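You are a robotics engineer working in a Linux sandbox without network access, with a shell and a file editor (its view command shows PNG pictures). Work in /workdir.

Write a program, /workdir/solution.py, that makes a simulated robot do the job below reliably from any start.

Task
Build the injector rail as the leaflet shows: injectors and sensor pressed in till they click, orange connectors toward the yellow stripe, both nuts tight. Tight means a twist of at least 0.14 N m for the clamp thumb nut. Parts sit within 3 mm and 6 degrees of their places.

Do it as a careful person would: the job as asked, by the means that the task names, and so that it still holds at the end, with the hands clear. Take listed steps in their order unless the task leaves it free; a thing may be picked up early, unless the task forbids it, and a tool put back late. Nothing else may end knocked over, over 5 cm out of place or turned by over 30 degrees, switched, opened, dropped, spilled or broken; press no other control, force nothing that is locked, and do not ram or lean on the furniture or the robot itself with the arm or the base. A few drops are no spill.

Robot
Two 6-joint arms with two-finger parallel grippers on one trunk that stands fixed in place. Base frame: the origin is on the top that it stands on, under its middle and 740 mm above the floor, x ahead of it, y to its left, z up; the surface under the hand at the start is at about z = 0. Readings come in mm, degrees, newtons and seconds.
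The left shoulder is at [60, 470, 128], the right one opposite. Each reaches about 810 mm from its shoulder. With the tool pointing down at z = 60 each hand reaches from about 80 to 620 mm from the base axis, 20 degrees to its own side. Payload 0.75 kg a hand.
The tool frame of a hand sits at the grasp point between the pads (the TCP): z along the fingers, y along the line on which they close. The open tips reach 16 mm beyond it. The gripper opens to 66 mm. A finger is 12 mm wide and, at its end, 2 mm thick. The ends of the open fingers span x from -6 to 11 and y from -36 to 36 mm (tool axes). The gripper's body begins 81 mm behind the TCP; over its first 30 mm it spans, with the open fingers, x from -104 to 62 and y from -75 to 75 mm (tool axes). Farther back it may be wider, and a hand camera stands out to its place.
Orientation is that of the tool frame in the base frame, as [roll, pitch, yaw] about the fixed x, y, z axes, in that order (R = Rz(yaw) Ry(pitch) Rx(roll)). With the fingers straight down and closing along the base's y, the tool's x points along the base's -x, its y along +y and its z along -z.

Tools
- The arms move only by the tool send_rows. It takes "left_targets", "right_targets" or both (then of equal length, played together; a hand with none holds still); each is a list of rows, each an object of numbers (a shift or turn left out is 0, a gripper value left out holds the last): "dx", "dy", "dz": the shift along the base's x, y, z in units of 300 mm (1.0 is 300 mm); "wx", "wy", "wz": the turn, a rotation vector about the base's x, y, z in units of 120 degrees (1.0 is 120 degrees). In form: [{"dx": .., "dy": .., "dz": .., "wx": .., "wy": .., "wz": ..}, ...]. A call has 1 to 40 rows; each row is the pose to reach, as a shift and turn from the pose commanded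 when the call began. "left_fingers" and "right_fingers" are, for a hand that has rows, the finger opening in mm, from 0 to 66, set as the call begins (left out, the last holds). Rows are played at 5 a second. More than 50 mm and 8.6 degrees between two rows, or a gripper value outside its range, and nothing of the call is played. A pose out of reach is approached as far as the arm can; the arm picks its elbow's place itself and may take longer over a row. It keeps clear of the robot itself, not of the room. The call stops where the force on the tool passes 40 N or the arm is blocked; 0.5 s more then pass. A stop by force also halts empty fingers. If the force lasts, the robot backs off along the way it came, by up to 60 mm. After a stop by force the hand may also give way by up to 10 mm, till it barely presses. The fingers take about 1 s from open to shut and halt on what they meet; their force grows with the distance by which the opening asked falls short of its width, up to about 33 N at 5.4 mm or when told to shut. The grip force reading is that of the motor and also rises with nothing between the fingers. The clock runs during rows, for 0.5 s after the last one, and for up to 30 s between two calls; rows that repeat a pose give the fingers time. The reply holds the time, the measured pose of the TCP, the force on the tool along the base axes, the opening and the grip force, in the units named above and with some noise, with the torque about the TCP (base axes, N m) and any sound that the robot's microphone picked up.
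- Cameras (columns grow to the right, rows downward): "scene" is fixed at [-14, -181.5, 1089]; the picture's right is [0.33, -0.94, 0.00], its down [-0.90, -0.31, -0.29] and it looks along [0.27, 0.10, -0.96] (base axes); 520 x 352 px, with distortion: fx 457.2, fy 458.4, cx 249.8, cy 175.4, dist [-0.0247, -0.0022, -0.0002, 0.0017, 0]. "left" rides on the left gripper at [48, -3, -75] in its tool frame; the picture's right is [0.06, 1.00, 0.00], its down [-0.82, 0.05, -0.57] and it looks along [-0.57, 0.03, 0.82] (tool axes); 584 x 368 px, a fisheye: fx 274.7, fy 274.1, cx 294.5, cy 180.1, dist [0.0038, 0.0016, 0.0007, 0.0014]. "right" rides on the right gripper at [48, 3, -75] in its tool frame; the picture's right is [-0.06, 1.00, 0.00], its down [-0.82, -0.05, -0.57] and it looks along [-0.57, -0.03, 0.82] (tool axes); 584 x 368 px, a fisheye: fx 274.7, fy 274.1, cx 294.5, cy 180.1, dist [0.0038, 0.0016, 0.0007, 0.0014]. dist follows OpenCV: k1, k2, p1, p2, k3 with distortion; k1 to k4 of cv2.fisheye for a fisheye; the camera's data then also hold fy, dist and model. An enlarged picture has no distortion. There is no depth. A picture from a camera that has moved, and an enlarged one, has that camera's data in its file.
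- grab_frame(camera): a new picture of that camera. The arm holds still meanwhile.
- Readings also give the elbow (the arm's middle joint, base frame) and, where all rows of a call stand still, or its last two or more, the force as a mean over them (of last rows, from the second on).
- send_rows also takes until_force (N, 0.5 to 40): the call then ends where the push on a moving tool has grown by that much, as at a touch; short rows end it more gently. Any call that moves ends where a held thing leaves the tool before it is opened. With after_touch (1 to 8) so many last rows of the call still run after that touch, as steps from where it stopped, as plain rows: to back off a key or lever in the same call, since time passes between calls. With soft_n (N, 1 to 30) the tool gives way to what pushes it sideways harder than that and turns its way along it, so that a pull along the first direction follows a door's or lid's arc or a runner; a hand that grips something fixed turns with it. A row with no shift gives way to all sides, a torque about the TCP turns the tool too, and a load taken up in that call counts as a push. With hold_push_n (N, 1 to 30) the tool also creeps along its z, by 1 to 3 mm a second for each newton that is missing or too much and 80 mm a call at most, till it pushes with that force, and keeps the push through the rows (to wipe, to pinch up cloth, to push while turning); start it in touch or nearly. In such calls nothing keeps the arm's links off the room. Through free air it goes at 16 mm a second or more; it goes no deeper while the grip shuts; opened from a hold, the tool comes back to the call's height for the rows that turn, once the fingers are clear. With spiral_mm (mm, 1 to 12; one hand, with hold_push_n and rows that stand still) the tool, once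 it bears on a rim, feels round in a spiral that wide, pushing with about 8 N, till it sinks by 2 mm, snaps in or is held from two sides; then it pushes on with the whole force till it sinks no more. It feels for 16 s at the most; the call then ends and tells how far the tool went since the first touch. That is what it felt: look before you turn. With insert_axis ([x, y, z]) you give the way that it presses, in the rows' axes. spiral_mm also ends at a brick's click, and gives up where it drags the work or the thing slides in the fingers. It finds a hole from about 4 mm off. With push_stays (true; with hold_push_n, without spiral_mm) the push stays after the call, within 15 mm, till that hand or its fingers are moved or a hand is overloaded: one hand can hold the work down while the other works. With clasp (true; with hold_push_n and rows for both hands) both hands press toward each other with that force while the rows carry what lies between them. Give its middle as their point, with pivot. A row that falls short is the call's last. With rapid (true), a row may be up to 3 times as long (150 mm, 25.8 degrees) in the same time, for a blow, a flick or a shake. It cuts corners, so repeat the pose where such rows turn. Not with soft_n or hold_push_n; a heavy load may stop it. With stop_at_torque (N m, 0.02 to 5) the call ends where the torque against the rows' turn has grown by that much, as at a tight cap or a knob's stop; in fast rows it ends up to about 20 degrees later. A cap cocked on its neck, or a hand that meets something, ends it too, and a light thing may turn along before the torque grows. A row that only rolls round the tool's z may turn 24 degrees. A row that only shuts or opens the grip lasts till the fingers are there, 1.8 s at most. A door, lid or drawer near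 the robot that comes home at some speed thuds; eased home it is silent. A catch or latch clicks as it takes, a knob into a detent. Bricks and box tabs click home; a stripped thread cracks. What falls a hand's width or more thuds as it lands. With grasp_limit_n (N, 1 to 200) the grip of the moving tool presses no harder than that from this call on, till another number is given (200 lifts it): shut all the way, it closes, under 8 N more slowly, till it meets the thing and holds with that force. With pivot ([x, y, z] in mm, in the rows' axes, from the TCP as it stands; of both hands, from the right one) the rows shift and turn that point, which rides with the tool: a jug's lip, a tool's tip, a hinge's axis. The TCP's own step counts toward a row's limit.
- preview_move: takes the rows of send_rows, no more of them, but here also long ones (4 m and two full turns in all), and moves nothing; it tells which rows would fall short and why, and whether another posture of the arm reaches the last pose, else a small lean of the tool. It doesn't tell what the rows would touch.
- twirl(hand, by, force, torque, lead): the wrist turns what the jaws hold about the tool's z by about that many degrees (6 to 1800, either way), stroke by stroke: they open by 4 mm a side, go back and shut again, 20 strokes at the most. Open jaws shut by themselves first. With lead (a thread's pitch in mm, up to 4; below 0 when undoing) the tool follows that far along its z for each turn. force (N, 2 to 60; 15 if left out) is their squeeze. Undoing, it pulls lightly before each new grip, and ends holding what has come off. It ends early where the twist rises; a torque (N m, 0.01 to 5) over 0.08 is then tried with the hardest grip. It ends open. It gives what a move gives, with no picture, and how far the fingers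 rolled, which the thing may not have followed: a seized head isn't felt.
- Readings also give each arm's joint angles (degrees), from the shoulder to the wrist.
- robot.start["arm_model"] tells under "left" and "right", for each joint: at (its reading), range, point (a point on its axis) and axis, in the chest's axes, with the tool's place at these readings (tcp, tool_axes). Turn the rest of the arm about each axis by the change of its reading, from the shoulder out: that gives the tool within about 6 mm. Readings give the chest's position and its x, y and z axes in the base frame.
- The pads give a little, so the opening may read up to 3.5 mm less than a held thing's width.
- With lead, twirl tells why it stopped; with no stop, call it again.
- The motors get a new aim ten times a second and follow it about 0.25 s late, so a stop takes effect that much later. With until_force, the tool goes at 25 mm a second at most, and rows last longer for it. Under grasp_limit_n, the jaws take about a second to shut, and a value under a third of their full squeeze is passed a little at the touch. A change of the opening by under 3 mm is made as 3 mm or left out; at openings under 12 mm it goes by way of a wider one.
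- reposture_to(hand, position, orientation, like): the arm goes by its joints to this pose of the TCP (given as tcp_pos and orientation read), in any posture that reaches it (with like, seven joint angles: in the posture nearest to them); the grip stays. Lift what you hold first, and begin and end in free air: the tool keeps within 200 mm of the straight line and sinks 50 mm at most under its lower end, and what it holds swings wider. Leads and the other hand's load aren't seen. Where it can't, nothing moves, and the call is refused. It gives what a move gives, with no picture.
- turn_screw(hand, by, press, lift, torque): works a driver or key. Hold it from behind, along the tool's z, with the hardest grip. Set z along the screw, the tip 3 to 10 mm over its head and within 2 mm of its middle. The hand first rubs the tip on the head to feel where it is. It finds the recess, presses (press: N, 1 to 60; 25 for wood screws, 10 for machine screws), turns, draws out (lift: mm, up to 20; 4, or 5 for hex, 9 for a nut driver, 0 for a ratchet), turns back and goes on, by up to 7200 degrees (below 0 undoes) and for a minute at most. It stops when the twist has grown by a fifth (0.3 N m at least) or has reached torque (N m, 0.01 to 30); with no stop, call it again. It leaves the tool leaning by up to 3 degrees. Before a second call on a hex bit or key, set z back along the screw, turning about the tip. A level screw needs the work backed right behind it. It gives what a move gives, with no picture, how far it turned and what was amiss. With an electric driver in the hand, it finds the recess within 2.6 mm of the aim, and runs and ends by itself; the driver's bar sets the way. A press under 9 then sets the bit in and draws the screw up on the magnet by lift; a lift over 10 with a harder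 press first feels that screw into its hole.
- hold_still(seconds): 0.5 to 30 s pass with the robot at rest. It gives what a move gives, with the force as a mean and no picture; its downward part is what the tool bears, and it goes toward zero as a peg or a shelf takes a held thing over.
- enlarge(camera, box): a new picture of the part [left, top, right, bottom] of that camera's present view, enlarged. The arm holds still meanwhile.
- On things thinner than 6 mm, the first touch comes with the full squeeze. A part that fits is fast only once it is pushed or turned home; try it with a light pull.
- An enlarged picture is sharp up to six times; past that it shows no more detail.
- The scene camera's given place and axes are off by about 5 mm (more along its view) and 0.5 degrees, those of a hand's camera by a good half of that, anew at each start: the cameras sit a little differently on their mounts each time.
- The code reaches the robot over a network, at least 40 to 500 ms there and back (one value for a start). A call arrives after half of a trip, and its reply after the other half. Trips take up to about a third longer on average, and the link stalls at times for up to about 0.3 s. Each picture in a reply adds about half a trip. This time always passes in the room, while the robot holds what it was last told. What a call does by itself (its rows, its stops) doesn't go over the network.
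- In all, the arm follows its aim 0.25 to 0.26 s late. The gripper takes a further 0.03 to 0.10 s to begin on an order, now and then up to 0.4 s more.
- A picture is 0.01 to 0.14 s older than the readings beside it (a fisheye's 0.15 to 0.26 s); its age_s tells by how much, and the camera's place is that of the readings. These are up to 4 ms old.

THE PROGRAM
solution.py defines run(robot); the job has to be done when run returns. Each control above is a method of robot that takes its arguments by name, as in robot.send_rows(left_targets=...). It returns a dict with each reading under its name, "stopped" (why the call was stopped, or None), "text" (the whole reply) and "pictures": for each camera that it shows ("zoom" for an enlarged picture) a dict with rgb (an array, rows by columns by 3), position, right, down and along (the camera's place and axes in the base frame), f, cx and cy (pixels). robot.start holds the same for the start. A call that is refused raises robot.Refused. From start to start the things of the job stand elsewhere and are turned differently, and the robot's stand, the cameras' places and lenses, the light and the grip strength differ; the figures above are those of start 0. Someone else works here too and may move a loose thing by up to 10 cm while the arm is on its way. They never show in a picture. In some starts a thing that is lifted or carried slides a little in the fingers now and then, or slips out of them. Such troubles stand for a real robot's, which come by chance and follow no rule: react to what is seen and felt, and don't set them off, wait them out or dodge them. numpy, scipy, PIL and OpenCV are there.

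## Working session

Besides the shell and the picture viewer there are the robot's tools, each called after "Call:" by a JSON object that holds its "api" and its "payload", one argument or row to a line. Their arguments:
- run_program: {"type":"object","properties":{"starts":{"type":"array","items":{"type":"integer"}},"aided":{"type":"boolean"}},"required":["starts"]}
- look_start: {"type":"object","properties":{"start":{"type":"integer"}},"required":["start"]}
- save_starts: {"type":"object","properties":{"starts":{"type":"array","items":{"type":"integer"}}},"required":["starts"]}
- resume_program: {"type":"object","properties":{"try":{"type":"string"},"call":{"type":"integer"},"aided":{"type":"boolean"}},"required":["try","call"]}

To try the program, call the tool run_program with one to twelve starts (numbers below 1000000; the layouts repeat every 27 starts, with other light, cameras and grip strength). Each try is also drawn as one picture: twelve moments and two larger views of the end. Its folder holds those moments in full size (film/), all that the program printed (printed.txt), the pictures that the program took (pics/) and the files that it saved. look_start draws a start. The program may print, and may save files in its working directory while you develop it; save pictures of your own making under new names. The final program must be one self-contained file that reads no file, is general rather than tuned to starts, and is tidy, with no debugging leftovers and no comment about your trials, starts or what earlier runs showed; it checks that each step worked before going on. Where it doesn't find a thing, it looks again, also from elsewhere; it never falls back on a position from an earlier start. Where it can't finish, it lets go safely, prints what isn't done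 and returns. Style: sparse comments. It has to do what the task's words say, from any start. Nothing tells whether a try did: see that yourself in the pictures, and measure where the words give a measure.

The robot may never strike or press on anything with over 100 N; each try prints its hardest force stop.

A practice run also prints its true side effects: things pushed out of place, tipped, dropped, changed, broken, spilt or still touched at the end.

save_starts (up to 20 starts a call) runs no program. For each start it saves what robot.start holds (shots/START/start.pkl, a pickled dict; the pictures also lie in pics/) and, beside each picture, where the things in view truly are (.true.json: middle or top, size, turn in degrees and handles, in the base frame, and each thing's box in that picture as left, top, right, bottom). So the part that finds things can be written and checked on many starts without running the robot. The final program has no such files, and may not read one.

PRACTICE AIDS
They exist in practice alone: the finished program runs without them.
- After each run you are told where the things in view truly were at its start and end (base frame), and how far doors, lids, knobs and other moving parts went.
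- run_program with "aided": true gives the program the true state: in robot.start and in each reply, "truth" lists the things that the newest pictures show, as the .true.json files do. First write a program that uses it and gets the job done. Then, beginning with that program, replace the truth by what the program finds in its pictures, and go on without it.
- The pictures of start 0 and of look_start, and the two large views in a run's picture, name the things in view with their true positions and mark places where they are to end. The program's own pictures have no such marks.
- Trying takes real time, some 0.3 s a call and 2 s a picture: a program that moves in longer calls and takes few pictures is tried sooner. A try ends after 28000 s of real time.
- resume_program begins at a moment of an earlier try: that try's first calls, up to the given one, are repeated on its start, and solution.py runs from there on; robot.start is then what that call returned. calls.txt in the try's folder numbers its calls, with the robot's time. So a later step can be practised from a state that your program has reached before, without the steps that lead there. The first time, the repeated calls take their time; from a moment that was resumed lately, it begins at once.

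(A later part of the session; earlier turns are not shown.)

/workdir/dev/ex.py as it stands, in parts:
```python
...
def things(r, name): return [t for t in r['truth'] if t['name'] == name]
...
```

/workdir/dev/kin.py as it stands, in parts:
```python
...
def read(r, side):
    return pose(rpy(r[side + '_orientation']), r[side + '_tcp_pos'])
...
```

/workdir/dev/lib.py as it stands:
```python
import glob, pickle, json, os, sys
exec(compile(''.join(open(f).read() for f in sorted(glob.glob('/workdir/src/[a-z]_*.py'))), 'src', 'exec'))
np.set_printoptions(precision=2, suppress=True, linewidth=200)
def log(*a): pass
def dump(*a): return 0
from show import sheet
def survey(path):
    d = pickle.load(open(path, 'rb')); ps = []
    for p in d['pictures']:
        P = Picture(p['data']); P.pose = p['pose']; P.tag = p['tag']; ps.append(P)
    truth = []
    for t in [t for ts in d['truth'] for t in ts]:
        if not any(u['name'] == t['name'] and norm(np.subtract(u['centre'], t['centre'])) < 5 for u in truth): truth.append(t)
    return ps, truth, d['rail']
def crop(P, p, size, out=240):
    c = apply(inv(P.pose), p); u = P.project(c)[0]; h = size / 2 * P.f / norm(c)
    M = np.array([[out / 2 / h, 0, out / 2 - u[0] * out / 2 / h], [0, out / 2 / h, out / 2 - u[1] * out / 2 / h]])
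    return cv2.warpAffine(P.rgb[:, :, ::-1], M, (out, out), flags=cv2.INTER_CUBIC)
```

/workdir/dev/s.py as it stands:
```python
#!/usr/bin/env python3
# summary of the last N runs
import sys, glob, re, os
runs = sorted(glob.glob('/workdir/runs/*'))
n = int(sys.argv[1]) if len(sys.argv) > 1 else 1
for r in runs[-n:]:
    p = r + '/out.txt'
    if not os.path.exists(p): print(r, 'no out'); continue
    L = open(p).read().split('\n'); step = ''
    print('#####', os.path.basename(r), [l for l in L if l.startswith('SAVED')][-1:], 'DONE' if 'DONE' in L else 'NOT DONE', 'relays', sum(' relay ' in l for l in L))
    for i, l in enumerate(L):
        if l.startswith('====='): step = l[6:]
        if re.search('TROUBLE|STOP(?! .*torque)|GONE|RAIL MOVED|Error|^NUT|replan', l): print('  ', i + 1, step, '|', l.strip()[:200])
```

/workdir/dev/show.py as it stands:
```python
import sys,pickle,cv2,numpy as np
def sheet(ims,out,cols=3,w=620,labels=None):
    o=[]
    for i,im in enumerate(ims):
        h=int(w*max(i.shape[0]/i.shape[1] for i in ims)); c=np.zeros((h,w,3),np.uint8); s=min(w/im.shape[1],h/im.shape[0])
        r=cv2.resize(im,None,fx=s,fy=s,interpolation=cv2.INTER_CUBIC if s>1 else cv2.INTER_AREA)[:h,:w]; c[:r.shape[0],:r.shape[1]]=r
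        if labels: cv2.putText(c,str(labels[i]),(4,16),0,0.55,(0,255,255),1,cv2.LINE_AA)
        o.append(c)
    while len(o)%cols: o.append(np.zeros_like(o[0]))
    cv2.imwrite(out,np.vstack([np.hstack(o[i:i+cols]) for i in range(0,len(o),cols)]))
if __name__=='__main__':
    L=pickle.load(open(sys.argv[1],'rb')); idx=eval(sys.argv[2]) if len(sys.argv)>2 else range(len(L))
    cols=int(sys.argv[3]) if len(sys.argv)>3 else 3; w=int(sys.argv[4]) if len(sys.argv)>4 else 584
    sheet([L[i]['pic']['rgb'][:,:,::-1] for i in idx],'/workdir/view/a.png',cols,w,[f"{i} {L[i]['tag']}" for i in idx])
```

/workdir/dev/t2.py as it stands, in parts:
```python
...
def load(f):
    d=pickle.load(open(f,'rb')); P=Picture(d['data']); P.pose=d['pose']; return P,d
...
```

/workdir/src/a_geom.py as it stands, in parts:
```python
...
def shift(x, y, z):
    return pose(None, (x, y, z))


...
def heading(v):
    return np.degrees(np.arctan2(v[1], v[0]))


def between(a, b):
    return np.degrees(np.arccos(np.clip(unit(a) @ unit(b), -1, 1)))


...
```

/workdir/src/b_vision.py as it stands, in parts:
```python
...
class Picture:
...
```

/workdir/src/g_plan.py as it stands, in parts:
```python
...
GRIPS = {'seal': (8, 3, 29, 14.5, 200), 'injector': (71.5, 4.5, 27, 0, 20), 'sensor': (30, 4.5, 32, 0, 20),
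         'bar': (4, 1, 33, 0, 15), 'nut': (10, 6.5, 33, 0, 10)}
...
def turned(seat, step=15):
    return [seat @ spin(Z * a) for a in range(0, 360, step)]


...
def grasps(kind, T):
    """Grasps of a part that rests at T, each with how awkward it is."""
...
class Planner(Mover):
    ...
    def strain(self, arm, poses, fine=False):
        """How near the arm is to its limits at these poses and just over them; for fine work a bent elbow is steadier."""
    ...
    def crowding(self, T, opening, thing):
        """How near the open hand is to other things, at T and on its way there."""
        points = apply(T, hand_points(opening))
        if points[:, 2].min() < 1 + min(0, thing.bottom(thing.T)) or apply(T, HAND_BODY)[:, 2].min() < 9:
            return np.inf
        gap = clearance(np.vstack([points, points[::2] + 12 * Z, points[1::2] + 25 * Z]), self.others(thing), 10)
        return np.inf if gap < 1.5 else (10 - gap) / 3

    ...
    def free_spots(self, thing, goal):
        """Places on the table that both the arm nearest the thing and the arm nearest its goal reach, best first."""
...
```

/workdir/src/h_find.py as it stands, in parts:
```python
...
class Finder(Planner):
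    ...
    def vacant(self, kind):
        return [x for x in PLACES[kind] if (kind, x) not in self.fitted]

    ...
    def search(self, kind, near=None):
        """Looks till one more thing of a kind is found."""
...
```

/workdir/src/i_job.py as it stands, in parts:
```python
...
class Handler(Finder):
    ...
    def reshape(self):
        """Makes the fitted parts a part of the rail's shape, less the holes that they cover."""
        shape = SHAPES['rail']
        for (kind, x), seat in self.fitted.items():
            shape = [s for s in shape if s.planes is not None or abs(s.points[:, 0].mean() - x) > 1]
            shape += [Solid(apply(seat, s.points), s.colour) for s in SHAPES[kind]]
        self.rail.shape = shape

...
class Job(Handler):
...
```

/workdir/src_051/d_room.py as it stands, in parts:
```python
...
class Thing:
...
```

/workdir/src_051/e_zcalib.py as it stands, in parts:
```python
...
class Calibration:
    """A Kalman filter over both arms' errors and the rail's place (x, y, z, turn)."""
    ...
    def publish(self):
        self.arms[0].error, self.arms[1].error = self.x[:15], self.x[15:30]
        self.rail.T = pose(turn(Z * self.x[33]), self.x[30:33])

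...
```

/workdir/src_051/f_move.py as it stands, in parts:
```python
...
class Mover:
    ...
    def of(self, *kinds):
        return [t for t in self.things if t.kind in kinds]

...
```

```bash
cd /workdir; python3 dev/s.py 12 | cut -c1-170 | awk '{k=$0; sub(/^ *[0-9]+ /,"",k); if (k==p) {n++} else {if (n) print "      (x" n+1 ")"; n=0; print}; p=k}'
```

```text
##### 052_start1 ['SAVED step12 1703.8 cpu 95'] DONE relays 2
   143 seal 1 | TROUBLE Trouble('the seal is not in the fingers')
   466 nut 2 | NUT 5.578868883387317 [np.float64(0.265)] ([280.0, 64.0, 90.0], 80.0, 0) ([280.0, -42.0, 45.0], -90.0, 0)
   530 nut 1 | NUT 5.700984727298747 [np.float64(0.21500000000000002), np.float64(0.255)] ([277.0, -125.0, 90.0], -5.0, 0) ([278.0, -43.0, 45.0], -91.0, 0)
##### 052_start10 ['SAVED step06 517.0 cpu 46'] NOT DONE relays 3
   308 injector 2 | TROUBLE Missing('the injector is not where it was put')
   315 seal 1 | TROUBLE Missing('the seal is not where it was put')
   319 seal 1 | TROUBLE Trouble('no seal is to be seen')
      (x7)
##### 052_start11 ['SAVED step12 1876.8 cpu 80'] DONE relays 0
   137 seal 1 | STOP stopped in row 2 (left hand): the held thing left the tool; the commanded pose is now the measured one [ 0.9  0.7 -0.6] [-0.18, -0.02, -0.01]
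   138 seal 1 | TROUBLE Stopped('the left arm was stopped: stopped in row 2 (left hand): the held thing left the tool; the commanded pose is now the measured one')
   173 injector 4 | GONE
   463 nut 2 | NUT 5.5394946040020505 [np.float64(0.31)] ([131.0, 11.0, 90.0], -114.0, 0) ([191.0, -77.0, 45.0], -55.0, 0)
   522 nut 1 | NUT 5.598724901619443 [np.float64(0.22999999999999998), np.float64(0.285)] ([233.0, -148.0, 90.0], -34.0, 0) ([189.0, -80.0, 45.0], -57.0, 0)
##### 052_start12 ['SAVED step05 1663.2 cpu 436'] NOT DONE relays 7
   136 seal 1 | GONE
   159 seal 1 | TROUBLE Trouble('the seal does not sit in its port')
   199 injector 4 | STOP stopped in row 13 (left hand): the held thing left the tool; the commanded pose is now the measured one [-1.  -1.1  2.2] [0.17, -0.09, 0.13]
   200 injector 4 | TROUBLE Stopped('the left arm was stopped: stopped in row 13 (left hand): the held thing left the tool; the commanded pose is now the measured one')
   215 injector 4 | STOP stopped in row 6 (left hand): the arm was blocked (upper arm on something outside); the commanded pose is now the measured one [-1.6  0.3 -6.6] [
   216 injector 4 | TROUBLE Stopped('the left arm was stopped: stopped in row 6 (left hand): the arm was blocked (upper arm on something outside); the commanded pose is n
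   232 injector 4 | STOP stopped in row 6 (left hand): the arm was blocked (upper arm on something outside); the commanded pose is now the measured one [0.8 2.3 0.7] [0.2
   233 injector 4 | TROUBLE Stopped('the left arm was stopped: stopped in row 6 (left hand): the arm was blocked (upper arm on something outside); the commanded pose is n
   235 injector 4 | STOP stopped in row 6 (left hand): the arm was blocked (upper arm on something outside); the commanded pose is now the measured one [0.4 1.4 0.9] [0.1
   236 injector 4 | TROUBLE Stopped('the left arm was stopped: stopped in row 6 (left hand): the arm was blocked (upper arm on something outside); the commanded pose is n
   237 injector 4 | STOP stopped in row 4 (left hand): the arm was blocked (upper arm on something outside); the commanded pose is now the measured one [-0.5 -3.4  3.4] [
   238 injector 4 | TROUBLE Stopped('the left arm was stopped: stopped in row 4 (left hand): the arm was blocked (upper arm on something outside); the commanded pose is n
   239 injector 4 | STOP stopped in row 5 (left hand): the arm was blocked (upper arm on something outside); the commanded pose is now the measured one [ 2.5 -1.6  3. ] [
   240 injector 4 | TROUBLE Stopped('the left arm was stopped: stopped in row 5 (left hand): the arm was blocked (upper arm on something outside); the commanded pose is n
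   241 injector 4 | STOP stopped in row 5 (left hand): the arm was blocked (upper arm on something outside); the commanded pose is now the measured one [ 0.8 -3.2  1.1] [
   242 injector 4 | TROUBLE Stopped('the left arm was stopped: stopped in row 5 (left hand): the arm was blocked (upper arm on something outside); the commanded pose is n
   266 injector 4 | replan [-0.47  2.7  -1.85 -0.19  0.96 -0.45]
   310 seal 1 | TROUBLE Trouble('the seal does not sit in its port')
   317 seal 1 | replan [ 0.28 -0.35 -1.4   0.26 -0.44  0.  ]
   318 seal 1 | TROUBLE Trouble('there is no way to carry the seal')
   340 seal 1 | GONE
   351 seal 1 | replan [  0.26   1.26   0.91 -11.89   0.51   0.37]
   357 seal 1 | GONE
      (x2)
   394 seal 1 | replan [ -0.3   -0.91   0.5   -2.69 -20.16   0.29]
   400 seal 1 | replan [  0.7    0.98   1.54 -29.44  -8.61  -1.68]
   410 seal 1 | TROUBLE Trouble('the seal is not in the fingers')
   424 seal 1 | GONE
   435 seal 1 | replan [ 0.38 -2.19 -0.16 82.93 26.69 22.1 ]
   441 seal 1 | GONE
   460 seal 1 | replan [ -0.22  -0.35  -0.43  -7.16 -23.1    2.28]
   466 seal 1 | replan [ -3.62   2.83   1.53 -20.61  -9.88  -0.27]
   476 seal 1 | TROUBLE Trouble('the seal is not in the fingers')
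   490 seal 1 | GONE
   509 seal 1 | replan [  2.65   1.1    1.88  15.   -87.85  53.49]
   515 seal 1 | GONE
      (x3)
   579 seal 1 | replan [  0.17   2.19   3.93 -14.64   1.05   0.16]
   590 seal 1 | TROUBLE Trouble('the seal is not in the fingers')
   606 seal 1 | GONE
   631 seal 1 | TROUBLE Trouble('the seal is not in the fingers')
   651 seal 1 | GONE
   698 injector 3 | replan [ 0.55  0.62  0.08 -0.2   0.06  0.21]
   702 injector 3 | replan [-0.09  0.05  0.01  0.01  0.08  0.03]
   739 injector 3 | TROUBLE Missing('the injector is not where it was put')
   747 seal 1 | TROUBLE Missing('the seal is not where it was put')
   751 seal 1 | TROUBLE Trouble('no seal is to be seen')
      (x4)
   788 seal 1 | if max(a.reply['time_s'] for a in self.arms) > TIME_CAP: raise RuntimeError('time cap') #dev
   790 seal 1 | RuntimeError: time cap
##### 052_start13 ['SAVED step07 1314.5 cpu 93'] NOT DONE relays 7
   111 seal 2 | TROUBLE Trouble('the seal is not in the fingers')
      (x7)
   228 seal 2 | TROUBLE Trouble('the seal does not sit in its port')
   264 seal 1 | STOP stopped in row 3 (left hand): the held thing left the tool; the commanded pose is now the measured one [-2.1  0.9 -1. ] [-0.19, -0.04, -0.11]
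   265 seal 1 | TROUBLE Stopped('the left arm was stopped: stopped in row 3 (left hand): the held thing left the tool; the commanded pose is now the measured one')
   273 seal 1 | TROUBLE Trouble('the seal is not in the fingers')
      (x2)
   338 injector 4 | STOP stopped in row 7 (left hand): the held thing left the tool; the commanded pose is now the measured one [ 0.9 -0.3  2. ] [0.07, -0.04, 0.12]
   339 injector 4 | TROUBLE Stopped('the left arm was stopped: stopped in row 7 (left hand): the held thing left the tool; the commanded pose is now the measured one')
   479 injector 1 | TROUBLE Trouble('the hand does not get to the injector')
      (x7)
   535 injector 1 | STOP stopped in row 5 (left hand): the force on the tool passed its limit at 50 N (the readings are from after the stop); the commanded pose is now th
   536 injector 1 | TROUBLE Stopped('the left arm was stopped: stopped in row 5 (left hand): the force on the tool passed its limit at 50 N (the readings are from after t
   557 injector 1 | STOP stopped in row 5 (left hand): the held thing left the tool; the commanded pose is now the measured one [-1.   1.1 -0.1] [-0.1, -0.07, 0.09]
   558 injector 1 | TROUBLE Stopped('the left arm was stopped: stopped in row 5 (left hand): the held thing left the tool; the commanded pose is now the measured one')
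##### 052_start16 ['SAVED step09 968.1 cpu 74'] NOT DONE relays 3
   317 injector 1 | GONE
   409 bar 1 | TROUBLE Trouble('there is no way to carry the bar')
      (x9)
##### 052_start2 ['SAVED step12 1763.5 cpu 96'] DONE relays 3
   471 nut 2 | NUT 5.598718653668736 [np.float64(0.28)] ([210.0, -159.0, 90.0], 153.0, 0) ([224.0, -265.0, 45.0], -82.0, 0)
   525 nut 1 | NUT 5.5021953692488825 [np.float64(0.26)] ([232.0, -347.0, 90.0], 161.0, 0) ([222.0, -266.0, 45.0], -83.0, 0)
##### 052_start26 ['SAVED step07 703.8 cpu 69'] NOT DONE relays 3
   292 injector 1 | TROUBLE Trouble('there is no way to carry the injector')
      (x9)
##### 052_start3 ['SAVED step12 1904.2 cpu 95'] DONE relays 2
   111 seal 2 | STOP stopped in row 2 (left hand): the held thing left the tool; the commanded pose is now the measured one [ 1.5 -1.7 -0.2] [0.22, 0.13, -0.01]
   112 seal 2 | TROUBLE Stopped('the left arm was stopped: stopped in row 2 (left hand): the held thing left the tool; the commanded pose is now the measured one')
   160 seal 1 | TROUBLE Trouble('the seal does not sit in its port')
   167 seal 1 | replan [ 0.45 -0.71 -1.19  0.06  2.55 -0.  ]
   508 nut 2 | NUT 5.608252566330221 [np.float64(0.21500000000000002), np.float64(0.27)] ([274.0, 164.0, 90.0], -148.0, 0) ([276.0, 58.0, 45.0], -89.0, 0)
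   563 nut 1 | NUT 5.476525850638436 [np.float64(0.255)] ([274.0, -25.0, 90.0], 124.0, 0) ([274.0, 56.0, 45.0], -90.0, 0)
##### 052_start4 ['SAVED step07 723.4 cpu 67'] NOT DONE relays 1
   129 seal 2 | TROUBLE Trouble('the seal does not sit in its port')
   179 seal 1 | TROUBLE Trouble('the seal does not sit in its port')
   182 seal 1 | TROUBLE Trouble('there is no way to carry the seal')
   200 injector 4 | GONE
   329 injector 1 | TROUBLE Trouble('there is no way to carry the injector')
      (x9)
##### 052_start8 ['SAVED step07 652.4 cpu 49'] NOT DONE relays 1
   66 seal 4 | GONE
   297 injector 1 | TROUBLE Trouble('there is no way to carry the injector')
      (x9)
##### 052_start9 ['SAVED step12 1609.8 cpu 91'] DONE relays 1
   422 nut 2 | STOP stopped in row 6 (right hand): the held thing left the tool; the commanded pose is now the measured one [1.7 0.6 0.5] [-0.05, 0.13, 0.0]
   423 nut 2 | TROUBLE Stopped('the right arm was stopped: stopped in row 6 (right hand): the held thing left the tool; the commanded pose is now the measured one')
   484 nut 2 | NUT 5.584822061032536 [np.float64(0.275)] ([248.0, -99.0, 90.0], 155.0, 0) ([270.0, -204.0, 45.0], -78.0, 0)
   539 nut 1 | NUT 5.51403891730245 [np.float64(0.28500000000000003)] ([284.0, -284.0, 90.0], -111.0, 0) ([268.0, -204.0, 45.0], -79.0, 0)
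```

```bash
cd /workdir/dev; cat >> lib.py <<'E'
import types, time
def job(run, step=None):
    run = sorted(glob.glob(f'/workdir/runs/{run}'))[-1]; s = int(run.split('start')[1].split('_')[0]) % 27
    J = Job(types.SimpleNamespace(start=pickle.load(open(f'/workdir/shots/{s}/start.pkl', 'rb'))))
    path = sorted(glob.glob(run + '/step*.pkl'))[-1] if step is None else run + '/step%02d.pkl' % step
    x, P, J.fitted, things, arms = pickle.load(open(path, 'rb')); J.things = []
    for k, T, seat in things:
        t = Thing(k, T); J.things.append(t); t.seat = seat
    J.rail = J.of('rail')[0]; J.cal = Calibration(J.arms, J.rail); J.cal.x, J.cal.P = x, P; J.cal.publish(); J.reshape(); J.surveyed = True
    return J
def picture(run, n):
    d = pickle.load(open(glob.glob(f'/workdir/runs/{run}/dbg/{n:03d}_*.pkl')[0], 'rb')); P = Picture(d['data']); P.pose = d['pose']; return P, d
E
cat > t3.py <<'E'
from lib import *
for run,kind,h,step in (('052_start4','injector',40.5,15),('052_start8','injector',40.5,15),('052_start26','injector',40.5,15),('052_start16','bar',90,180)):
    J=job(run); thing=J.of(kind)[0]; x=J.vacant(kind)[0]
    print('==',run,'rail',J.rail.T[:3,3],heading(J.rail.T[:3,0]),'x',x,'thing',thing.middle,thing.T[:3,2],list(J.fitted))
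    targets=J.rail.T@np.array(turned(shift(x,0,h),step)); op=GRIPS[kind][2]
    for arm in J.arms:
        pk=[(J.strain(arm,thing.T@G),J.crowding(thing.T@G,op,thing)) for G,c in grasps(kind,thing.T)]
        print(arm.side,'pick reach',sum(a<np.inf for a,b in pk),'free',sum(a+b<np.inf for a,b in pk),'of',len(pk))
        ok=[];n=0
        for G,c in grasps(kind,thing.T)[::1]:
            st=J.strain(arm,targets@G,True)
            for k in np.flatnonzero(st<np.inf):
                n+=1; cr=J.crowding(targets[k]@G,op-3,thing)
                if cr<np.inf: ok.append((st[k]+cr+c,between(G[:3,2],-Z),heading((inv(J.rail.T)@targets[k]@G)[:3,2])))
        print('   place reach',n,'free',len(ok),np.array(sorted(ok)[:3]).tolist() and np.array(sorted(ok)[:3]).round(1).tolist())
    print('  spots',J.free_spots(thing,targets[0,:3,3]))
E
python3 t3.py
```

```text
== 052_start4 rail [252.75  41.93   0.03] 18.10439723154843 x 60 thing [268.2  489.49   9.8 ] [ 0.88 -0.48 -0.  ] [('seal', -60), ('injector', -60), ('seal', -20), ('injector', -20), ('seal', 20), ('seal', 60), ('injector', 20)]
left pick reach 43 free 0 of 50
   place reach 715 free 600 [[0.0, 45.0, -170.4], [0.0, 45.0, -155.4], [0.0, 45.0, -140.4]]
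right pick reach 0 free 0 of 50
   place reach 480 free 390 [[0.0, 45.0, -5.4], [0.0, 45.0, 9.6], [0.0, 45.0, 84.6]]
  spots [(170, 225), (120, 175), (220, 175), (445, 400), (295, 175), (420, 200), (170, 125), (445, 325), (120, -100), (345, -25)]
== 052_start8 rail [222.96  -5.07   0.02] 94.07567244033156 x 60 thing [209.48 447.78   9.72] [-0.37  0.93 -0.  ] [('seal', -60), ('injector', -60), ('seal', -20), ('injector', -20), ('seal', 20), ('seal', 60), ('injector', 20)]
left pick reach 0 free 0 of 50
   place reach 755 free 635 [[0.0, 45.0, -124.5], [0.0, 45.0, -109.5], [0.0, 45.0, -94.5]]
right pick reach 0 free 0 of 50
   place reach 595 free 440 [[0.0, 45.0, -79.5], [0.0, 45.0, -64.5], [0.0, 45.0, 10.5]]
  spots [(445, 400), (445, 325), (445, 250), (345, 150), (170, 225), (395, 200), (120, 0), (120, 75), (120, 150), (395, 100)]
== 052_start26 rail [370.43 -95.69  -0.  ] -94.86709450899212 x 60 thing [174.83 340.84  10.66] [ 0.2   0.98 -0.05] [('seal', -60), ('injector', -60), ('seal', -20), ('injector', -20), ('seal', 20), ('seal', 60), ('injector', 20)]
left pick reach 2 free 0 of 50
   place reach 260 free 190 [[1.7, 70.0, 56.3], [2.1, 60.0, 56.3], [2.7, 52.0, 41.3]]
right pick reach 0 free 0 of 50
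   place reach 765 free 630 [[0.0, 45.0, -168.7], [0.0, 45.0, -153.7], [0.0, 45.0, -138.7]]
  spots [(170, 0), (245, 0), (120, 50), (120, -50), (195, 75), (195, -75)]
== 052_start16 rail [282.12 -52.94   0.  ] -88.99905771705879 x 0 thing [ 160.34 -352.45    4.03] [-0.  0.  1.] [('seal', -60), ('injector', -60), ('seal', -20), ('injector', -20), ('seal', 20), ('injector', 20), ('seal', 60), ('injector', 60), ('sensor', 128)]
left pick reach 0 free 0 of 10
   place reach 8 free 8 [[1.6, 24.0, -0.0], [1.6, 24.0, -0.0], [1.6, 24.0, -0.0]]
right pick reach 0 free 0 of 10
   place reach 20 free 20 [[0.0, 0.0, 0.0], [0.0, 0.0, 0.0], [0.0, 0.0, 0.0]]
  spots [(120, -200), (120, -125), (495, -375), (145, -50), (120, 100)]
```

```bash
cd /workdir; grep -n -v -E "set seal|whole rail|flat |plain " runs/052_start13/out.txt | awk -F: '$1>=102 && $1<=132 || $1>=196 && $1<=280' | cut -c1-235
```

```text
103:===== seal 2
104:plan seal direct left 4.6 [253.38 313.25   5.5 ] [-59.09  -9.08 149.45  36.72  41.    73.98] [ 0.39  0.1  -0.91] -> [244.46 -86.38  34.01] [ -65.99   35.78   73.12  -18.97   54.63 -136.98] [-0.09 -0.4  -0.91]
107:  #62 seal 0.99 129 [-0.46 -3.38  4.22 -0.37 -0.73  0.  ] lit green 1.0 green 1.0
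108:  #63 seal 0.99 173 [-0.15  0.04  0.03  0.35  0.72 -0.  ] lit green 1.0 green 1.0
109:  t264 at [ 0.68 -0.58  0.1  -0.11 -0.18 -0.12] F [ 0.8 -0.7 -1.3] open 29.0 0.0 
110:  t266 gripped [ 0.69 -0.27  0.09 -0.11 -0.18 -0.02] F [ 0.4  1.5 -1.2] open 13.8 3.0 
111:TROUBLE Trouble('the seal is not in the fingers')
115:===== seal 2
116:  #68 seal 0.93 75 [-0.45  2.59  0.02  0.02 -0.01 -0.  ] lit green 0.8 green 1.0
117:FOUND seal [254.73 314.42   5.52] [-0. -0.  1.]
118:plan seal direct left 4.6 [169.98 269.64   5.52] [-63.66   8.04 127.14   1.88  70.46   3.25] [-0.13  0.38 -0.91] -> [244.91 -86.86  34.01] [ -64.71   38.06   69.01  -21.95   59.8  -125.82] [-0.16 -0.37 -0.91]
121:  #69 seal 0.96 127 [ 0.15 -1.93  3.15  0.01  0.52 -0.  ] lit green 0.9 green 1.0
122:  #70 seal 0.97 173 [-0.02  0.03  0.02  0.02 -0.51  0.  ] lit green 0.9 green 1.0
123:  t310 at [ 0.82 -0.18  0.39 -0.18 -0.03  0.23] F [ 2.1 -4.1  0.5] open 29.0 0.2 
124:  t312 gripped [ 0.3  -0.3   0.5  -0.12 -0.19  0.34] F [ 0.3 -1.6  0. ] open 15.5 0.7 
125:TROUBLE Trouble('the seal is not in the fingers')
129:===== seal 2
130:  #75 seal 1.00 75 [-0.7   2.91  0.02 -0.   -0.01  0.  ] lit green 1.0 green 1.0
131:FOUND seal [169.42 270.9    5.52] [-0.  0.  1.]
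132:plan seal direct left 4.6 [254.73 314.42   5.52] [ -54.88    2.58  134.27   22.44   60.56 -139.46] [ 0.16  0.37 -0.91] -> [244.47 -86.59  34.01] [-65.58  37.96  68.65 -20.72  58.89  49.7 ] [-0.14 -0.38 -0.91]
199:===== seal 2
200:  #110 seal 1.00 76 [-0.99  2.52  0.02  0.02 -0.03  0.  ] lit green 1.0 green 1.0
201:FOUND seal [256.03 323.31   5.52] [-0. -0.  1.]
202:plan seal direct left 4.6 [166.23 273.21   5.51] [-53.08   6.31 129.7  -10.14  68.65 -17.58] [-0.34  0.22 -0.91] -> [244.39 -86.3   33.99] [ -65.43   36.59   71.67  -20.34   56.56 -132.28] [-0.12 -0.39 -0.91]
205:  #111 seal 0.96 127 [ 1.92 -1.21  3.12  0.08  0.41 -0.  ] lit green 0.9 green 1.0
206:  #112 seal 0.97 173 [ 0.04 -0.31  0.07 -0.07 -0.4   0.  ] lit green 0.9 green 1.0
207:  t559 at [-0.45 -0.41  0.65 -0.06 -0.08  0.07] F [ 0.4 -0.8 -0.1] open 29.0 0.0 
208:  t561 gripped [-0.25 -0.23  0.67  0.04 -0.26  0.09] F [ 1.5  0.5 -0.3] open 13.5 4.2 
209:     firm 0.71 slid 0.74 [ 3.07  1.17 -1.59  0.   -0.85  0.02]
210:  #113 hold 0.71 140 [-1.33  2.17  1.31 -0.01  0.   -0.01] lit green 0.6 green 0.8
211:  #114 rail 1.00 123 [-0.18 -0.44  0.5   0.05  0.05 -0.15] red 1.0 lit 1.0 yellow 1.0
212:     firm 0.94 slid 0.95 [ 0.29  0.19 -1.13 -0.01 -2.82  0.01]
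213:  #115 hold 0.94 138 [-0.16  0.09  0.39 -0.   -0.   -0.01] lit green 1.0 green 0.9
214:  #116 rail 0.85 133 [0.05 1.1  0.82 0.02 0.08 0.06] red 1.0 lit 0.8 green 0.0 yellow 1.0
215:  t572 align [0.04 0.52 8.63 0.59 0.15 0.03] F [-1.9  1.6 -2.1] open 13.5 3.6 
216:  #117 rail 0.85 131 [ 0.43 -0.17  0.95  0.02  0.06  0.02] red 1.0 lit 0.8 green 0.2 yellow 1.0
217:  t577 align [-0.25  0.73 -0.56  0.37  0.2  -0.24] F [-0.7  2.6 -2. ] open 13.5 3.8 
218:  #118 rail 0.89 132 [-0.13 -0.26  1.17  0.03  0.1  -0.03] red 1.0 lit 0.8 green 0.4 yellow 1.0
219:  t582 align [0.74 0.14 0.48 0.17 0.21 0.11] F [-3.   5.1 -2.1] open 13.5 4.2 
220:  #119 rail 0.84 130 [ 0.16 -0.36  1.12  0.05  0.08 -0.03] red 1.0 lit 0.8 green 0.0 yellow 1.0
221:  t596 align [-0.08  0.32  0.45 -0.06  0.57 -0.12] F [-2.   5.2 -2.3] open 13.5 4.1 
222:  t599 lower 1.8  F [-1.4  1.4 -1. ] open 13.5 3.9 
223:  t602 lower 1.1  F [ 0.2 -0.7  3.6] open 13.5 3.8 
224:  t602 down [-0.23 -0.45 -3.38 -0.02  0.62 -0.04] F [ 0.2 -0.7  3.6] open 13.5 3.8 
225:  #120 rail 0.92 168 [ 0.2  -0.46  0.87  0.03  0.06  0.04] red 1.0 lit 0.7 yellow 1.0
227:SEAL [  0.38   0.42   0.64 -14.44   2.68  -0.17] ([237.0, -87.0, 36.0], 48.0, 14)
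228:TROUBLE Trouble('the seal does not sit in its port')
230:===== seal 2
231:plan seal direct right 5.8 [244.08 -86.65  36.34] [ 65.23  17.74 100.79  -1.85  60.14 160.35] [ 0.01  0.05 -1.  ] -> [204.38 -85.75  34.  ] [  65.76   20.69   96.18    8.49   70.77 -128.46] [-0.21 -0.01 -0.98]
234:  #123 seal 1.00 103 [ 0.81 -0.47 -0.81 -0.84  0.3   0.01] lit green 1.0 green 1.0
237:  #124 seal 1.00 150 [-0.04  0.51  0.51  0.25  0.04 -0.  ] lit green 1.0 green 1.0
238:  t639 at [ 0.46  0.66 -0.75 -0.02  0.08  0.04] F [-0.1  0.5 -1.3] open 29.0 0.1 
239:  t641 gripped [ 0.47  0.66 -0.53  0.08  0.07  0.04] F [-0.7  1.3 -1.1] open 13.8 3.6 
240:     firm 0.99 slid 0.99 [ 1.1   0.48 -1.39  0.03 -1.02  0.01]
241:  #125 hold 0.99 160 [ 0.64  0.79  1.18 -0.04  0.02  0.  ] lit green 1.0 green 1.0
242:  #126 rail 0.98 128 [ 0.7   0.35  0.83  0.08  0.02 -0.07] red 1.0 lit 0.9 yellow 1.0
243:     firm 0.95 slid 0.98 [ 0.16  0.1  -0.14  0.01 -1.52  0.02]
244:  #127 hold 0.95 158 [ 0.15 -0.08  0.13 -0.    0.03 -0.01] lit green 0.9 green 1.0
245:  #128 rail 0.94 160 [ 0.53 -0.02  0.74  0.04 -0.04  0.02] red 1.0 lit 0.8 yellow 1.0
246:  t660 align [ 0.04 -1.43  9.74 -0.48  0.2  -0.19] F [1.7 1.  0. ] open 13.8 4.4 
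247:  #129 rail 0.94 161 [ 0.11 -0.1   0.76  0.    0.01  0.05] red 1.0 lit 0.8 yellow 1.0
248:  t663 align [ 0.39 -0.25 -0.72 -0.07 -0.04  0.09] F [-0.7 -2.  -1.7] open 13.8 3.8 
249:  t666 lower 1.2  F [-1.4 -0.8 -0.2] open 13.8 4.3 
250:  t667 lower 1.2  F [-1.  -2.6  9.2] open 13.8 3.5 
251:  t667 down [ 0.97  1.02 -3.32  0.22  0.11  0.3 ] F [-1.  -2.6  9.2] open 13.8 3.5 
252:  #130 rail 0.93 196 [ 0.02 -0.06  1.05 -0.02  0.06 -0.01] red 1.0 lit 0.8 yellow 1.0
254:SEAL [ 0.   -0.41 -1.57 -0.13  0.3   0.  ] ([198.0, -85.0, 35.0], -18.0, 0)
255:SAVED step03 672.4 cpu 55
257:===== seal 1
258:plan seal direct left 4.6 [256.03 323.31   5.52] [-55.41 -12.79 153.24  38.05  35.89  84.19] [ 0.4   0.04 -0.91] -> [244.91 -85.54  34.  ] [-74.76  33.81  76.57  11.36  49.86 147.44] [ 0.25 -0.32 -0.91]
261:  #133 seal 1.00 129 [ 0.36 -3.5   4.21 -0.47 -0.98  0.  ] lit green 1.0 green 1.0
262:  #134 seal 1.00 173 [ 0.03 -0.09  0.19  0.43  1.   -0.  ] lit green 1.0 green 1.0
263:  t702 at [-0.07 -0.88  0.56 -0.57  0.09 -0.22] F [-0.8  1.5 -1.4] open 28.5 0.0 
264:  STOP stopped in row 3 (left hand): the held thing left the tool; the commanded pose is now the measured one [-2.1  0.9 -1. ] [-0.19, -0.04, -0.11]
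265:TROUBLE Stopped('the left arm was stopped: stopped in row 3 (left hand): the held thing left the tool; the commanded pose is now the measured one')
267:===== seal 1
268:plan seal direct left 5.4 [256.46 319.77   9.73] [-17.4  -12.79 152.25 -40.53  37.62 -84.66] [ 0.06 -0.41 -0.91] -> [244.56 -86.2   34.  ] [-74.83  33.94  76.34  11.43  50.   147.23] [ 0.25 -0.32 -0.91]
269:  #136 seal 0.98 124 [ 1.44  0.74 -0.28  0.44  1.01  0.  ] lit green 1.0 green 1.0
270:  #137 seal 1.00 173 [ 0.17 -0.01  0.03  0.01 -0.01  0.  ] lit green 1.0 green 1.0
271:  t736 at [-0.83 -0.15  0.23  0.06 -0.46 -0.13] F [-3.5 -0.2 -1.2] open 29.2 0.0 
272:  t738 gripped [-0.83  0.19  1.13 -0.05 -0.39 -0.07] F [-4.6  0.7 -0.2] open 14.5 1.0 
273:TROUBLE Trouble('the seal is not in the fingers')
276:===== seal 1
277:  #141 seal 1.00 73 [-0.09  2.67  0.01 -0.    0.02  0.  ] lit green 1.0 green 1.0
278:FOUND seal [254.74 320.37   5.51] [0. 0. 1.]
279:plan seal direct left 5.0 [254.74 320.37   5.51] [-21.51 -14.26 153.84 -39.5   32.48  81.  ] [ 0.11 -0.39 -0.91] -> [244.82 -86.21  34.  ] [-74.21  34.63  74.56   9.96  50.54 -29.17] [ 0.24 -0.33 -0.91]
```

```bash
cd /workdir; cat > dev/seals.py <<'E'
import glob,re,sys,numpy as np
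for r in sorted(glob.glob(f'/workdir/runs/{sys.argv[1]}*')):
    L=open(r+'/out.txt').read().split('\n'); cur=None
    for i,l in enumerate(L):
        if l.startswith('plan'):
            cur=None
            if l.startswith('plan seal'):
                v=[np.array(x.split(),float) for x in re.findall(r'\[([^\]]*)\]',l)]
                cur=dict(i=i+1,mode=l.split()[2][:3]+l.split()[3][0],lean=round(np.degrees(np.arccos(-v[5][2]))),low=[],ids=[],hold=[])
        if cur is None: continue
        m=re.search(r'#\d+ seal (\S+) \d+ \[([^\]]*)\]',l)
        if m: cur['ids'].append(m.group(2).split()[2])
        m=re.search(r'gripped \[([^\]]*)\].*open (\S+) (\S+)',l)
        if m: cur['grip']=(m.group(1).split()[2],m.group(2),m.group(3))
        m=re.search(r'firm (\S+) slid (\S+) \[([^\]]*)\]',l)
        if m: w=m.group(3).split(); cur['hold'].append('%s/%s(%.1f %.1f)'%(m.group(1)[1:],m.group(2)[1:],float(w[0]),float(w[2])))
        m=re.search(r'lower (\S+) .*F \[([^\]]*)\]',l)
        if m: cur['low'].append(m.group(1)+'/'+m.group(2).split()[2])
        if l.startswith(('SEAL','TROUBLE')) or ' laid ' in l or 'GONE' in l or 'replan' in l:
            if l.startswith('SEAL'): w=np.array(re.search(r'\[([^\]]*)\]',l).group(1).split(),float); res='off %.1f dz %.1f tilt %.0f'%(np.hypot(*w[:2]),w[2],np.hypot(*w[3:5]))+' T'+l.split(',')[-1]
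            else: res=l.strip()[-38:] if 'TROUBLE' in l else l.split()[0 if 'laid' not in l else 1]
            if 'GONE' not in l and 'replan' not in l: print(r[-2:],cur['i'],cur['mode'],cur['lean'],'z',cur['ids'][:1],'g',*cur.get('grip',''),*cur['hold'],'low',*cur['low'],'|',res)
            cur=None
E
python3 dev/seals.py 052 | cut -c1-175
```

```text
t1 68 dirl 0 z ['0.41'] g 0.67 13.4 3.0 .85/.93(1.1 -1.7) .97/.97(-0.0 0.1) low -0.3/-2.7 | off 0.7 dz -1.4 tilt 1 T 0)
t1 90 dirr 0 z ['-0.23'] g 0.59 14.1 4.0 .84/.95(0.5 -0.1) .89/.94(-0.5 0.7) low 1.7/2.3 0.6/3.2 | off 1.0 dz -1.4 tilt 2 T 0)
t1 113 dirr 11 z ['0.07'] g 1.19 13.9 3.6 .65/.70(0.3 0.9) .92/.97(-0.7 1.3) low -0.3/-0.8 | off 0.5 dz 0.8 tilt 8 T 0)
t1 135 dirl 24 z ['-0.56'] g 0.8 15.0 1.7 .99/.99(-2.8 0.8) low | uble('the seal is not in the fingers')
t1 150 dirl 24 z ['-0.62'] g 0.34 13.6 3.0 .84/.85(0.9 0.4) .98/.99(-0.3 0.7) low 0.9/-1.2 | off 0.6 dz -1.8 tilt 1 T 0)
10 82 dirr 0 z ['0.68'] g 0.46 14.0 2.9 .85/.95(1.0 -1.1) .95/.00(-0.5 0.6) low 0.7/0.7 | off 0.4 dz -1.2 tilt 1 T 0)
10 106 dirr 0 z ['0.64'] g 0.65 13.8 3.9 .77/.88(0.6 -0.1) .84/.85(-0.6 0.6) low 0.6/0.3 | off 0.4 dz -1.0 tilt 1 T 0)
10 128 dirr 11 z ['0.84'] g -0.54 13.1 3.2 .79/.77(0.1 -2.0) .96/.95(0.2 -0.4) low 2.4/5.9 2.3/11. | off 0.3 dz -0.8 tilt 1 T 0)
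10 151 rell 0 z ['3.67'] g 0.1 13.6 3.2 .84/.94(0.3 -0.5) low | laid
10 161 dirr 0 z ['0.51'] g 0.8 13.8 3.6 .83/.91(0.1 -0.3) .92/.92(-0.4 0.8) low -0.2/-1.7 | off 0.7 dz -1.1 tilt 0 T 0)
11 63 dirr 0 z ['0.04'] g 0.21 13.9 3.9 .84/.96(0.5 -1.2) .92/.99(-0.6 0.8) low 1.1/0.3 0.4/3.3 | off 0.4 dz -1.4 tilt 1 T 0)
11 86 dirl 0 z ['0.83'] g 0.41 13.9 3.6 .80/.88(1.2 -1.9) .94/.94(-0.0 0.0) low 0.2/-0.2 | off 0.7 dz -0.7 tilt 1 T 0)
11 108 dirr 11 z ['-0.02'] g 0.16 14.6 4.8 .63/.65(-0.3 0.5) .83/.91(-0.7 1.3) low 1.8/-2.1 1.2/4. | off 0.7 dz -1.4 tilt 1 T 0)
11 131 dirl 24 z ['3.25'] g low | mmanded pose is now the measured one')
11 141 dirl 24 z ['-0.17'] g -0.18 14.6 2.1 .81/.81(0.5 -0.9) .99/.99(0.1 -0.0) low 3.2/1.6 -0.3/2.9 | off 0.6 dz -0.7 tilt 5 T 0)
12 55 dirr 0 z ['0.49'] g 0.25 14.0 3.7 .81/.91(0.5 -1.1) .97/.00(-0.5 0.6) low 0.8/-3.1 | off 0.3 dz -1.1 tilt 1 T 0)
12 77 dirr 0 z ['0.39'] g 0.16 13.8 3.8 .84/.85(1.0 -1.6) .00/.99(-0.1 0.1) low 1.2/-1.4 1.2/7.8 | off 0.3 dz -0.7 tilt 1 T 0)
12 100 dirr 0 z ['0.17'] g 0.56 14.0 4.6 .81/.91(-0.4 -0.1) .86/.91(-0.6 0.7) low 3.2/-0.3 0.4/3.5 | off 1.1 dz -0.8 tilt 1 T 0)
12 123 rell 0 z ['-1.86'] g 0.53 13.8 3.9 .71/.96(-0.2 2.0) low | laid
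12 139 dirr 0 z ['0.3'] g 0.03 13.8 5.3 .80/.92(0.3 -0.2) .81/.88(-0.6 0.8) low 2.3/3.7 0.8/5.4 | off 0.8 dz 0.8 tilt 16 T 15)
12 162 dirr 11 z ['0.06'] g -0.03 13.8 3.7 .89/.99(-0.0 0.3) .98/.98(0.0 -0.1) low 0.7/-2.1 | off 1.0 dz -1.2 tilt 2 T 0)
12 401 dirr 0 z ['0.04'] g 0.77 14.9 0.0 low | uble('the seal is not in the fingers')
12 467 dirr 11 z ['0.02'] g 0.66 13.5 1.0 low | uble('the seal is not in the fingers')
12 580 dirr 11 z ['-4.01'] g 0.74 14.6 0.1 low | uble('the seal is not in the fingers')
12 620 relr 0 z ['1.99'] g 0.63 15.4 0.1 low | uble('the seal is not in the fingers')
12 665 dirr 24 z ['-1.5'] g 0.31 13.5 3.6 .40/.80(-6.2 9.1) .71/.74(-0.1 0.7) low -0.2/0.7 | off 0.8 dz -0.7 tilt 0 T 0)
13 59 dirr 0 z ['0.67'] g -0.18 14.0 4.9 .81/.89(0.2 -1.0) .93/.98(-0.6 0.6) low 2.3/1.4 2.5/4.2 | off 0.4 dz -0.1 tilt 1 T 0)
13 82 dirr 0 z ['-0.08'] g 0.25 14.0 3.4 .81/.80(0.5 -0.7) .99/.98(-0.0 0.1) low 0.6/0.8 | off 0.4 dz -0.9 tilt 1 T 0)
13 104 dirl 24 z ['4.22'] g 0.09 13.8 3.0 low | uble('the seal is not in the fingers')
13 118 dirl 24 z ['3.15'] g 0.5 15.5 0.7 low | uble('the seal is not in the fingers')
13 132 dirl 24 z ['3.1'] g 1.09 14.8 0.0 low | uble('the seal is not in the fingers')
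13 146 dirl 24 z ['3.26'] g 0.63 13.0 1.9 low | uble('the seal is not in the fingers')
13 160 dirl 24 z ['4.'] g -0.01 13.5 3.9 low | uble('the seal is not in the fingers')
13 174 dirl 24 z ['3.87'] g 0.45 13.8 3.7 low | uble('the seal is not in the fingers')
13 188 dirl 24 z ['3.56'] g 0.54 13.8 4.0 low | uble('the seal is not in the fingers')
13 202 dirl 24 z ['3.12'] g 0.67 13.5 4.2 .71/.74(3.1 -1.6) .94/.95(0.3 -1.1) low 1.8/-1. 1.1/3.6 | off 0.6 dz 0.6 tilt 15 T 14)
13 231 dirr 11 z ['-0.81'] g -0.53 13.8 3.6 .99/.99(1.1 -1.4) .95/.98(0.2 -0.1) low 1.2/-0.2 1.2/9.2 | off 0.4 dz -1.6 tilt 0 T 0)
13 258 dirl 24 z ['4.21'] g low | mmanded pose is now the measured one')
13 268 dirl 24 z ['-0.28'] g 1.13 14.5 1.0 low | uble('the seal is not in the fingers')
13 279 dirl 24 z ['3.46'] g -0.17 13.8 3.8 low | uble('the seal is not in the fingers')
13 292 rell 0 z ['4.'] g 0.18 13.5 3.6 .75/.83(-1.2 -0.6) low | laid
13 302 dirr 0 z ['0.73'] g 0.48 13.5 3.9 .84/.93(1.2 -1.4) .95/.99(-0.4 0.5) low 0.7/-1.8 | off 0.9 dz -1.2 tilt 1 T 0)
16 79 dirl 0 z ['0.08'] g -0.27 13.9 3.5 .85/.93(0.6 -0.3) .98/.98(-0.2 0.4) low 1.2/3.2 1.2/11.7 | off 0.5 dz -0.9 tilt 1 T 0)
16 104 dirr 0 z ['0.46'] g 0.74 13.9 3.6 .84/.95(0.7 -1.8) .94/.00(-0.5 0.5) low 1.3/1.6 1.2/5.3 | off 0.4 dz -0.7 tilt 1 T 0)
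16 127 dirl 24 z ['0.55'] g 0.86 13.6 3.4 .93/.91(1.4 -1.7) .98/.98(0.1 -0.0) low 0.8/0.4 | off 0.6 dz -0.9 tilt 5 T 0)
16 151 rell 24 z ['0.18'] g 0.08 13.6 3.8 .89/.89(-0.1 -0.1) low | laid
16 159 dirr 0 z ['0.29'] g 0.86 14.2 3.8 .86/.98(-0.4 -1.2) .94/.99(-0.7 0.9) low -0.0/-1.4 | off 0.2 dz -0.9 tilt 1 T 0)
t2 72 dirr 0 z ['0.18'] g 0.46 14.3 4.4 .80/.89(0.1 -0.5) .80/.91(-0.6 0.8) low -0.1/-2.3 | off 1.0 dz -1.5 tilt 1 T 0)
t2 94 dirr 0 z ['-0.01'] g 0.45 14.1 4.4 .69/.89(0.4 -0.1) .76/.86(-0.7 0.9) low 0.1/-1.5 | off 0.8 dz -1.4 tilt 1 T 0)
t2 116 dirr 11 z ['-0.48'] g 0.57 13.7 3.7 .79/.81(0.2 -1.2) .96/.98(0.0 -0.3) low 0.4/-0.2 | off 0.3 dz -1.4 tilt 3 T 0)
t2 138 rell 0 z ['-0.36'] g 0.03 13.7 3.5 .85/.95(0.9 -1.0) low | laid
t2 146 dirr 0 z ['-0.02'] g 0.79 13.4 3.8 .83/.90(0.5 -1.4) .99/.98(0.1 -0.1) low 0.3/-1.7 | off 1.3 dz -1.6 tilt 1 T 0)
26 65 dirr 11 z ['-0.73'] g -0.15 14.2 4.8 .80/.84(-0.3 1.1) .88/.90(-0.6 1.0) low -0.1/-2.7 | off 0.6 dz -0.1 tilt 8 T 0)
26 87 dirr 11 z ['-0.86'] g 0.09 14.0 3.8 .79/.79(-0.4 0.7) .98/.98(-0.2 0.5) low 1.6/-1.3 -0.3/3.9 | off 0.8 dz -0.7 tilt 2 T 0)
26 110 rell 0 z ['-0.5'] g -0.2 13.8 5.3 .85/.98(0.7 0.0) low | laid
26 118 dirr 0 z ['-0.62'] g 1.03 14.0 4.0 .85/.94(0.2 -1.0) .85/.00(-0.5 0.6) low -0.5/-0.6 | off 1.1 dz -0.7 tilt 1 T 0)
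26 140 rell 0 z ['0.06'] g -0.12 15.0 2.2 .86/.86(-1.4 -0.0) low | laid
26 148 dirr 0 z ['-0.83'] g 0.26 13.8 3.6 .85/.96(0.3 0.1) .98/.00(-0.4 0.4) low 0.6/2.4 | off 0.7 dz -0.6 tilt 1 T 0)
t3 63 dirl 0 z ['-0.3'] g -0.26 14.9 2.1 .67/.83(-0.4 0.1) .84/.87(-0.6 0.8) low 0.9/-1.9 | off 0.2 dz -1.2 tilt 1 T 0)
t3 85 dirl 0 z ['-0.46'] g -0.4 14.5 3.3 .71/.87(0.5 0.2) .81/.78(-0.5 0.6) low 0.3/-0.7 | off 0.6 dz -0.8 tilt 1 T 0)
t3 107 dirl 0 z ['-0.19'] g low | mmanded pose is now the measured one')
t3 115 dirl 0 z ['0.03'] g 0.04 13.9 4.1 .76/.90(0.4 -0.1) .84/.87(0.1 -0.2) low 0.2/-0.7 | off 0.4 dz -1.1 tilt 0 T 0)
t3 137 dirl 11 z ['-0.43'] g 0.2 13.9 3.6 .80/.83(-1.0 0.9) .00/.00(-0.6 1.1) low 3.8/-1.5 1.1/2.7 1.1/5.2 | off 1.4 dz 3.1 tilt 25 T 25)
t3 168 relr 24 z ['0.6'] g 0.79 13.9 4.1 .90/.88(-0.0 0.6) low | laid
t3 180 dirl 0 z ['0.03'] g -0.28 13.9 2.8 .85/.95(1.4 -1.2) .90/.97(-0.5 0.8) low 1.7/-2.3 0.9/5.7 | off 1.0 dz -0.9 tilt 1 T 0)
t4 65 dirl 0 z ['0.03'] g -0.06 13.7 2.9 .85/.95(0.3 -1.2) .90/.00(-0.5 0.7) low -0.5/-1. | off 0.5 dz -1.3 tilt 0 T 0)
t4 87 dirl 0 z ['-0.04'] g 0.58 14.0 3.9 .86/.98(0.6 -0.3) .95/.95(-0.2 0.4) low -0.1/-0.6 | off 0.2 dz -1.2 tilt 1 T 0)
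t4 109 dirl 0 z ['-0.19'] g -0.34 14.0 4.0 .81/.95(-0.0 0.3) .90/.98(-0.6 0.6) low 3.4/0.3 0.8/3.5 | off 0.7 dz 0.9 tilt 17 T 17)
t4 132 dirl 0 z ['-0.18'] g 0.24 14.0 4.0 .79/.95(-0.2 0.4) .92/.99(-0.7 0.8) low -0.3/-2.4 | off 0.6 dz -1.1 tilt 1 T 0)
t4 154 dirl 11 z ['-0.39'] g 0.11 13.7 4.1 .94/.95(-0.8 -0.7) .98/.99(0.4 -0.5) low 1.1/-1.5 0.3/1.7 | off 1.4 dz 1.3 tilt 11 T 0)
t8 69 dirr 0 z ['-0.57'] g 0.08 13.9 3.9 .79/.94(0.3 -0.2) .86/.00(-0.4 0.5) low 0.5/-0.7 | off 0.8 dz -1.9 tilt 1 T 0)
t8 91 dirl 0 z ['0.28'] g 0.04 13.7 3.9 .84/.90(1.0 -1.6) .00/.00(-0.1 0.0) low 1.8/-0.5 0.5/10.9 | off 0.4 dz -1.0 tilt 2 T 0)
t8 118 dirl 0 z ['-0.53'] g 0.76 14.1 4.6 .76/.93(0.4 0.3) .85/.89(-0.5 0.7) low 1.6/-2.4 -1.2/2.2 | off 0.9 dz -0.8 tilt 1 T 0)
t8 145 dirl 0 z ['0.32'] g 0.38 14.1 3.9 .85/.95(0.2 -0.3) .82/.94(-0.6 0.8) low 2.4/-0.5 -0.8/1.4 | off 0.2 dz -1.7 tilt 1 T 0)
t9 78 dirr 0 z ['0.18'] g 0.77 13.8 5.5 .74/.88(-0.1 -0.2) .62/.82(-0.4 0.5) low -0.0/-0.2 | off 0.5 dz -1.4 tilt 0 T 0)
t9 102 dirr 0 z ['0.33'] g 0.49 13.5 3.5 .84/.94(1.0 -1.4) .95/.99(-0.5 0.8) low 0.9/-2.6 | off 0.4 dz -0.6 tilt 2 T 0)
t9 124 dirr 0 z ['-0.15'] g 0.19 14.1 4.5 .76/.84(0.2 0.3) .81/.82(0.0 -0.0) low 1.2/-2.6 -0.1/2. | off 0.4 dz -1.0 tilt 1 T 0)
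t9 149 dirr 0 z ['0.12'] g 0.24 14.1 4.0 .81/.94(0.0 -0.3) .91/.96(-0.6 0.6) low 1.0/-0.1 | off 0.6 dz -1.1 tilt 1 T 0)
```

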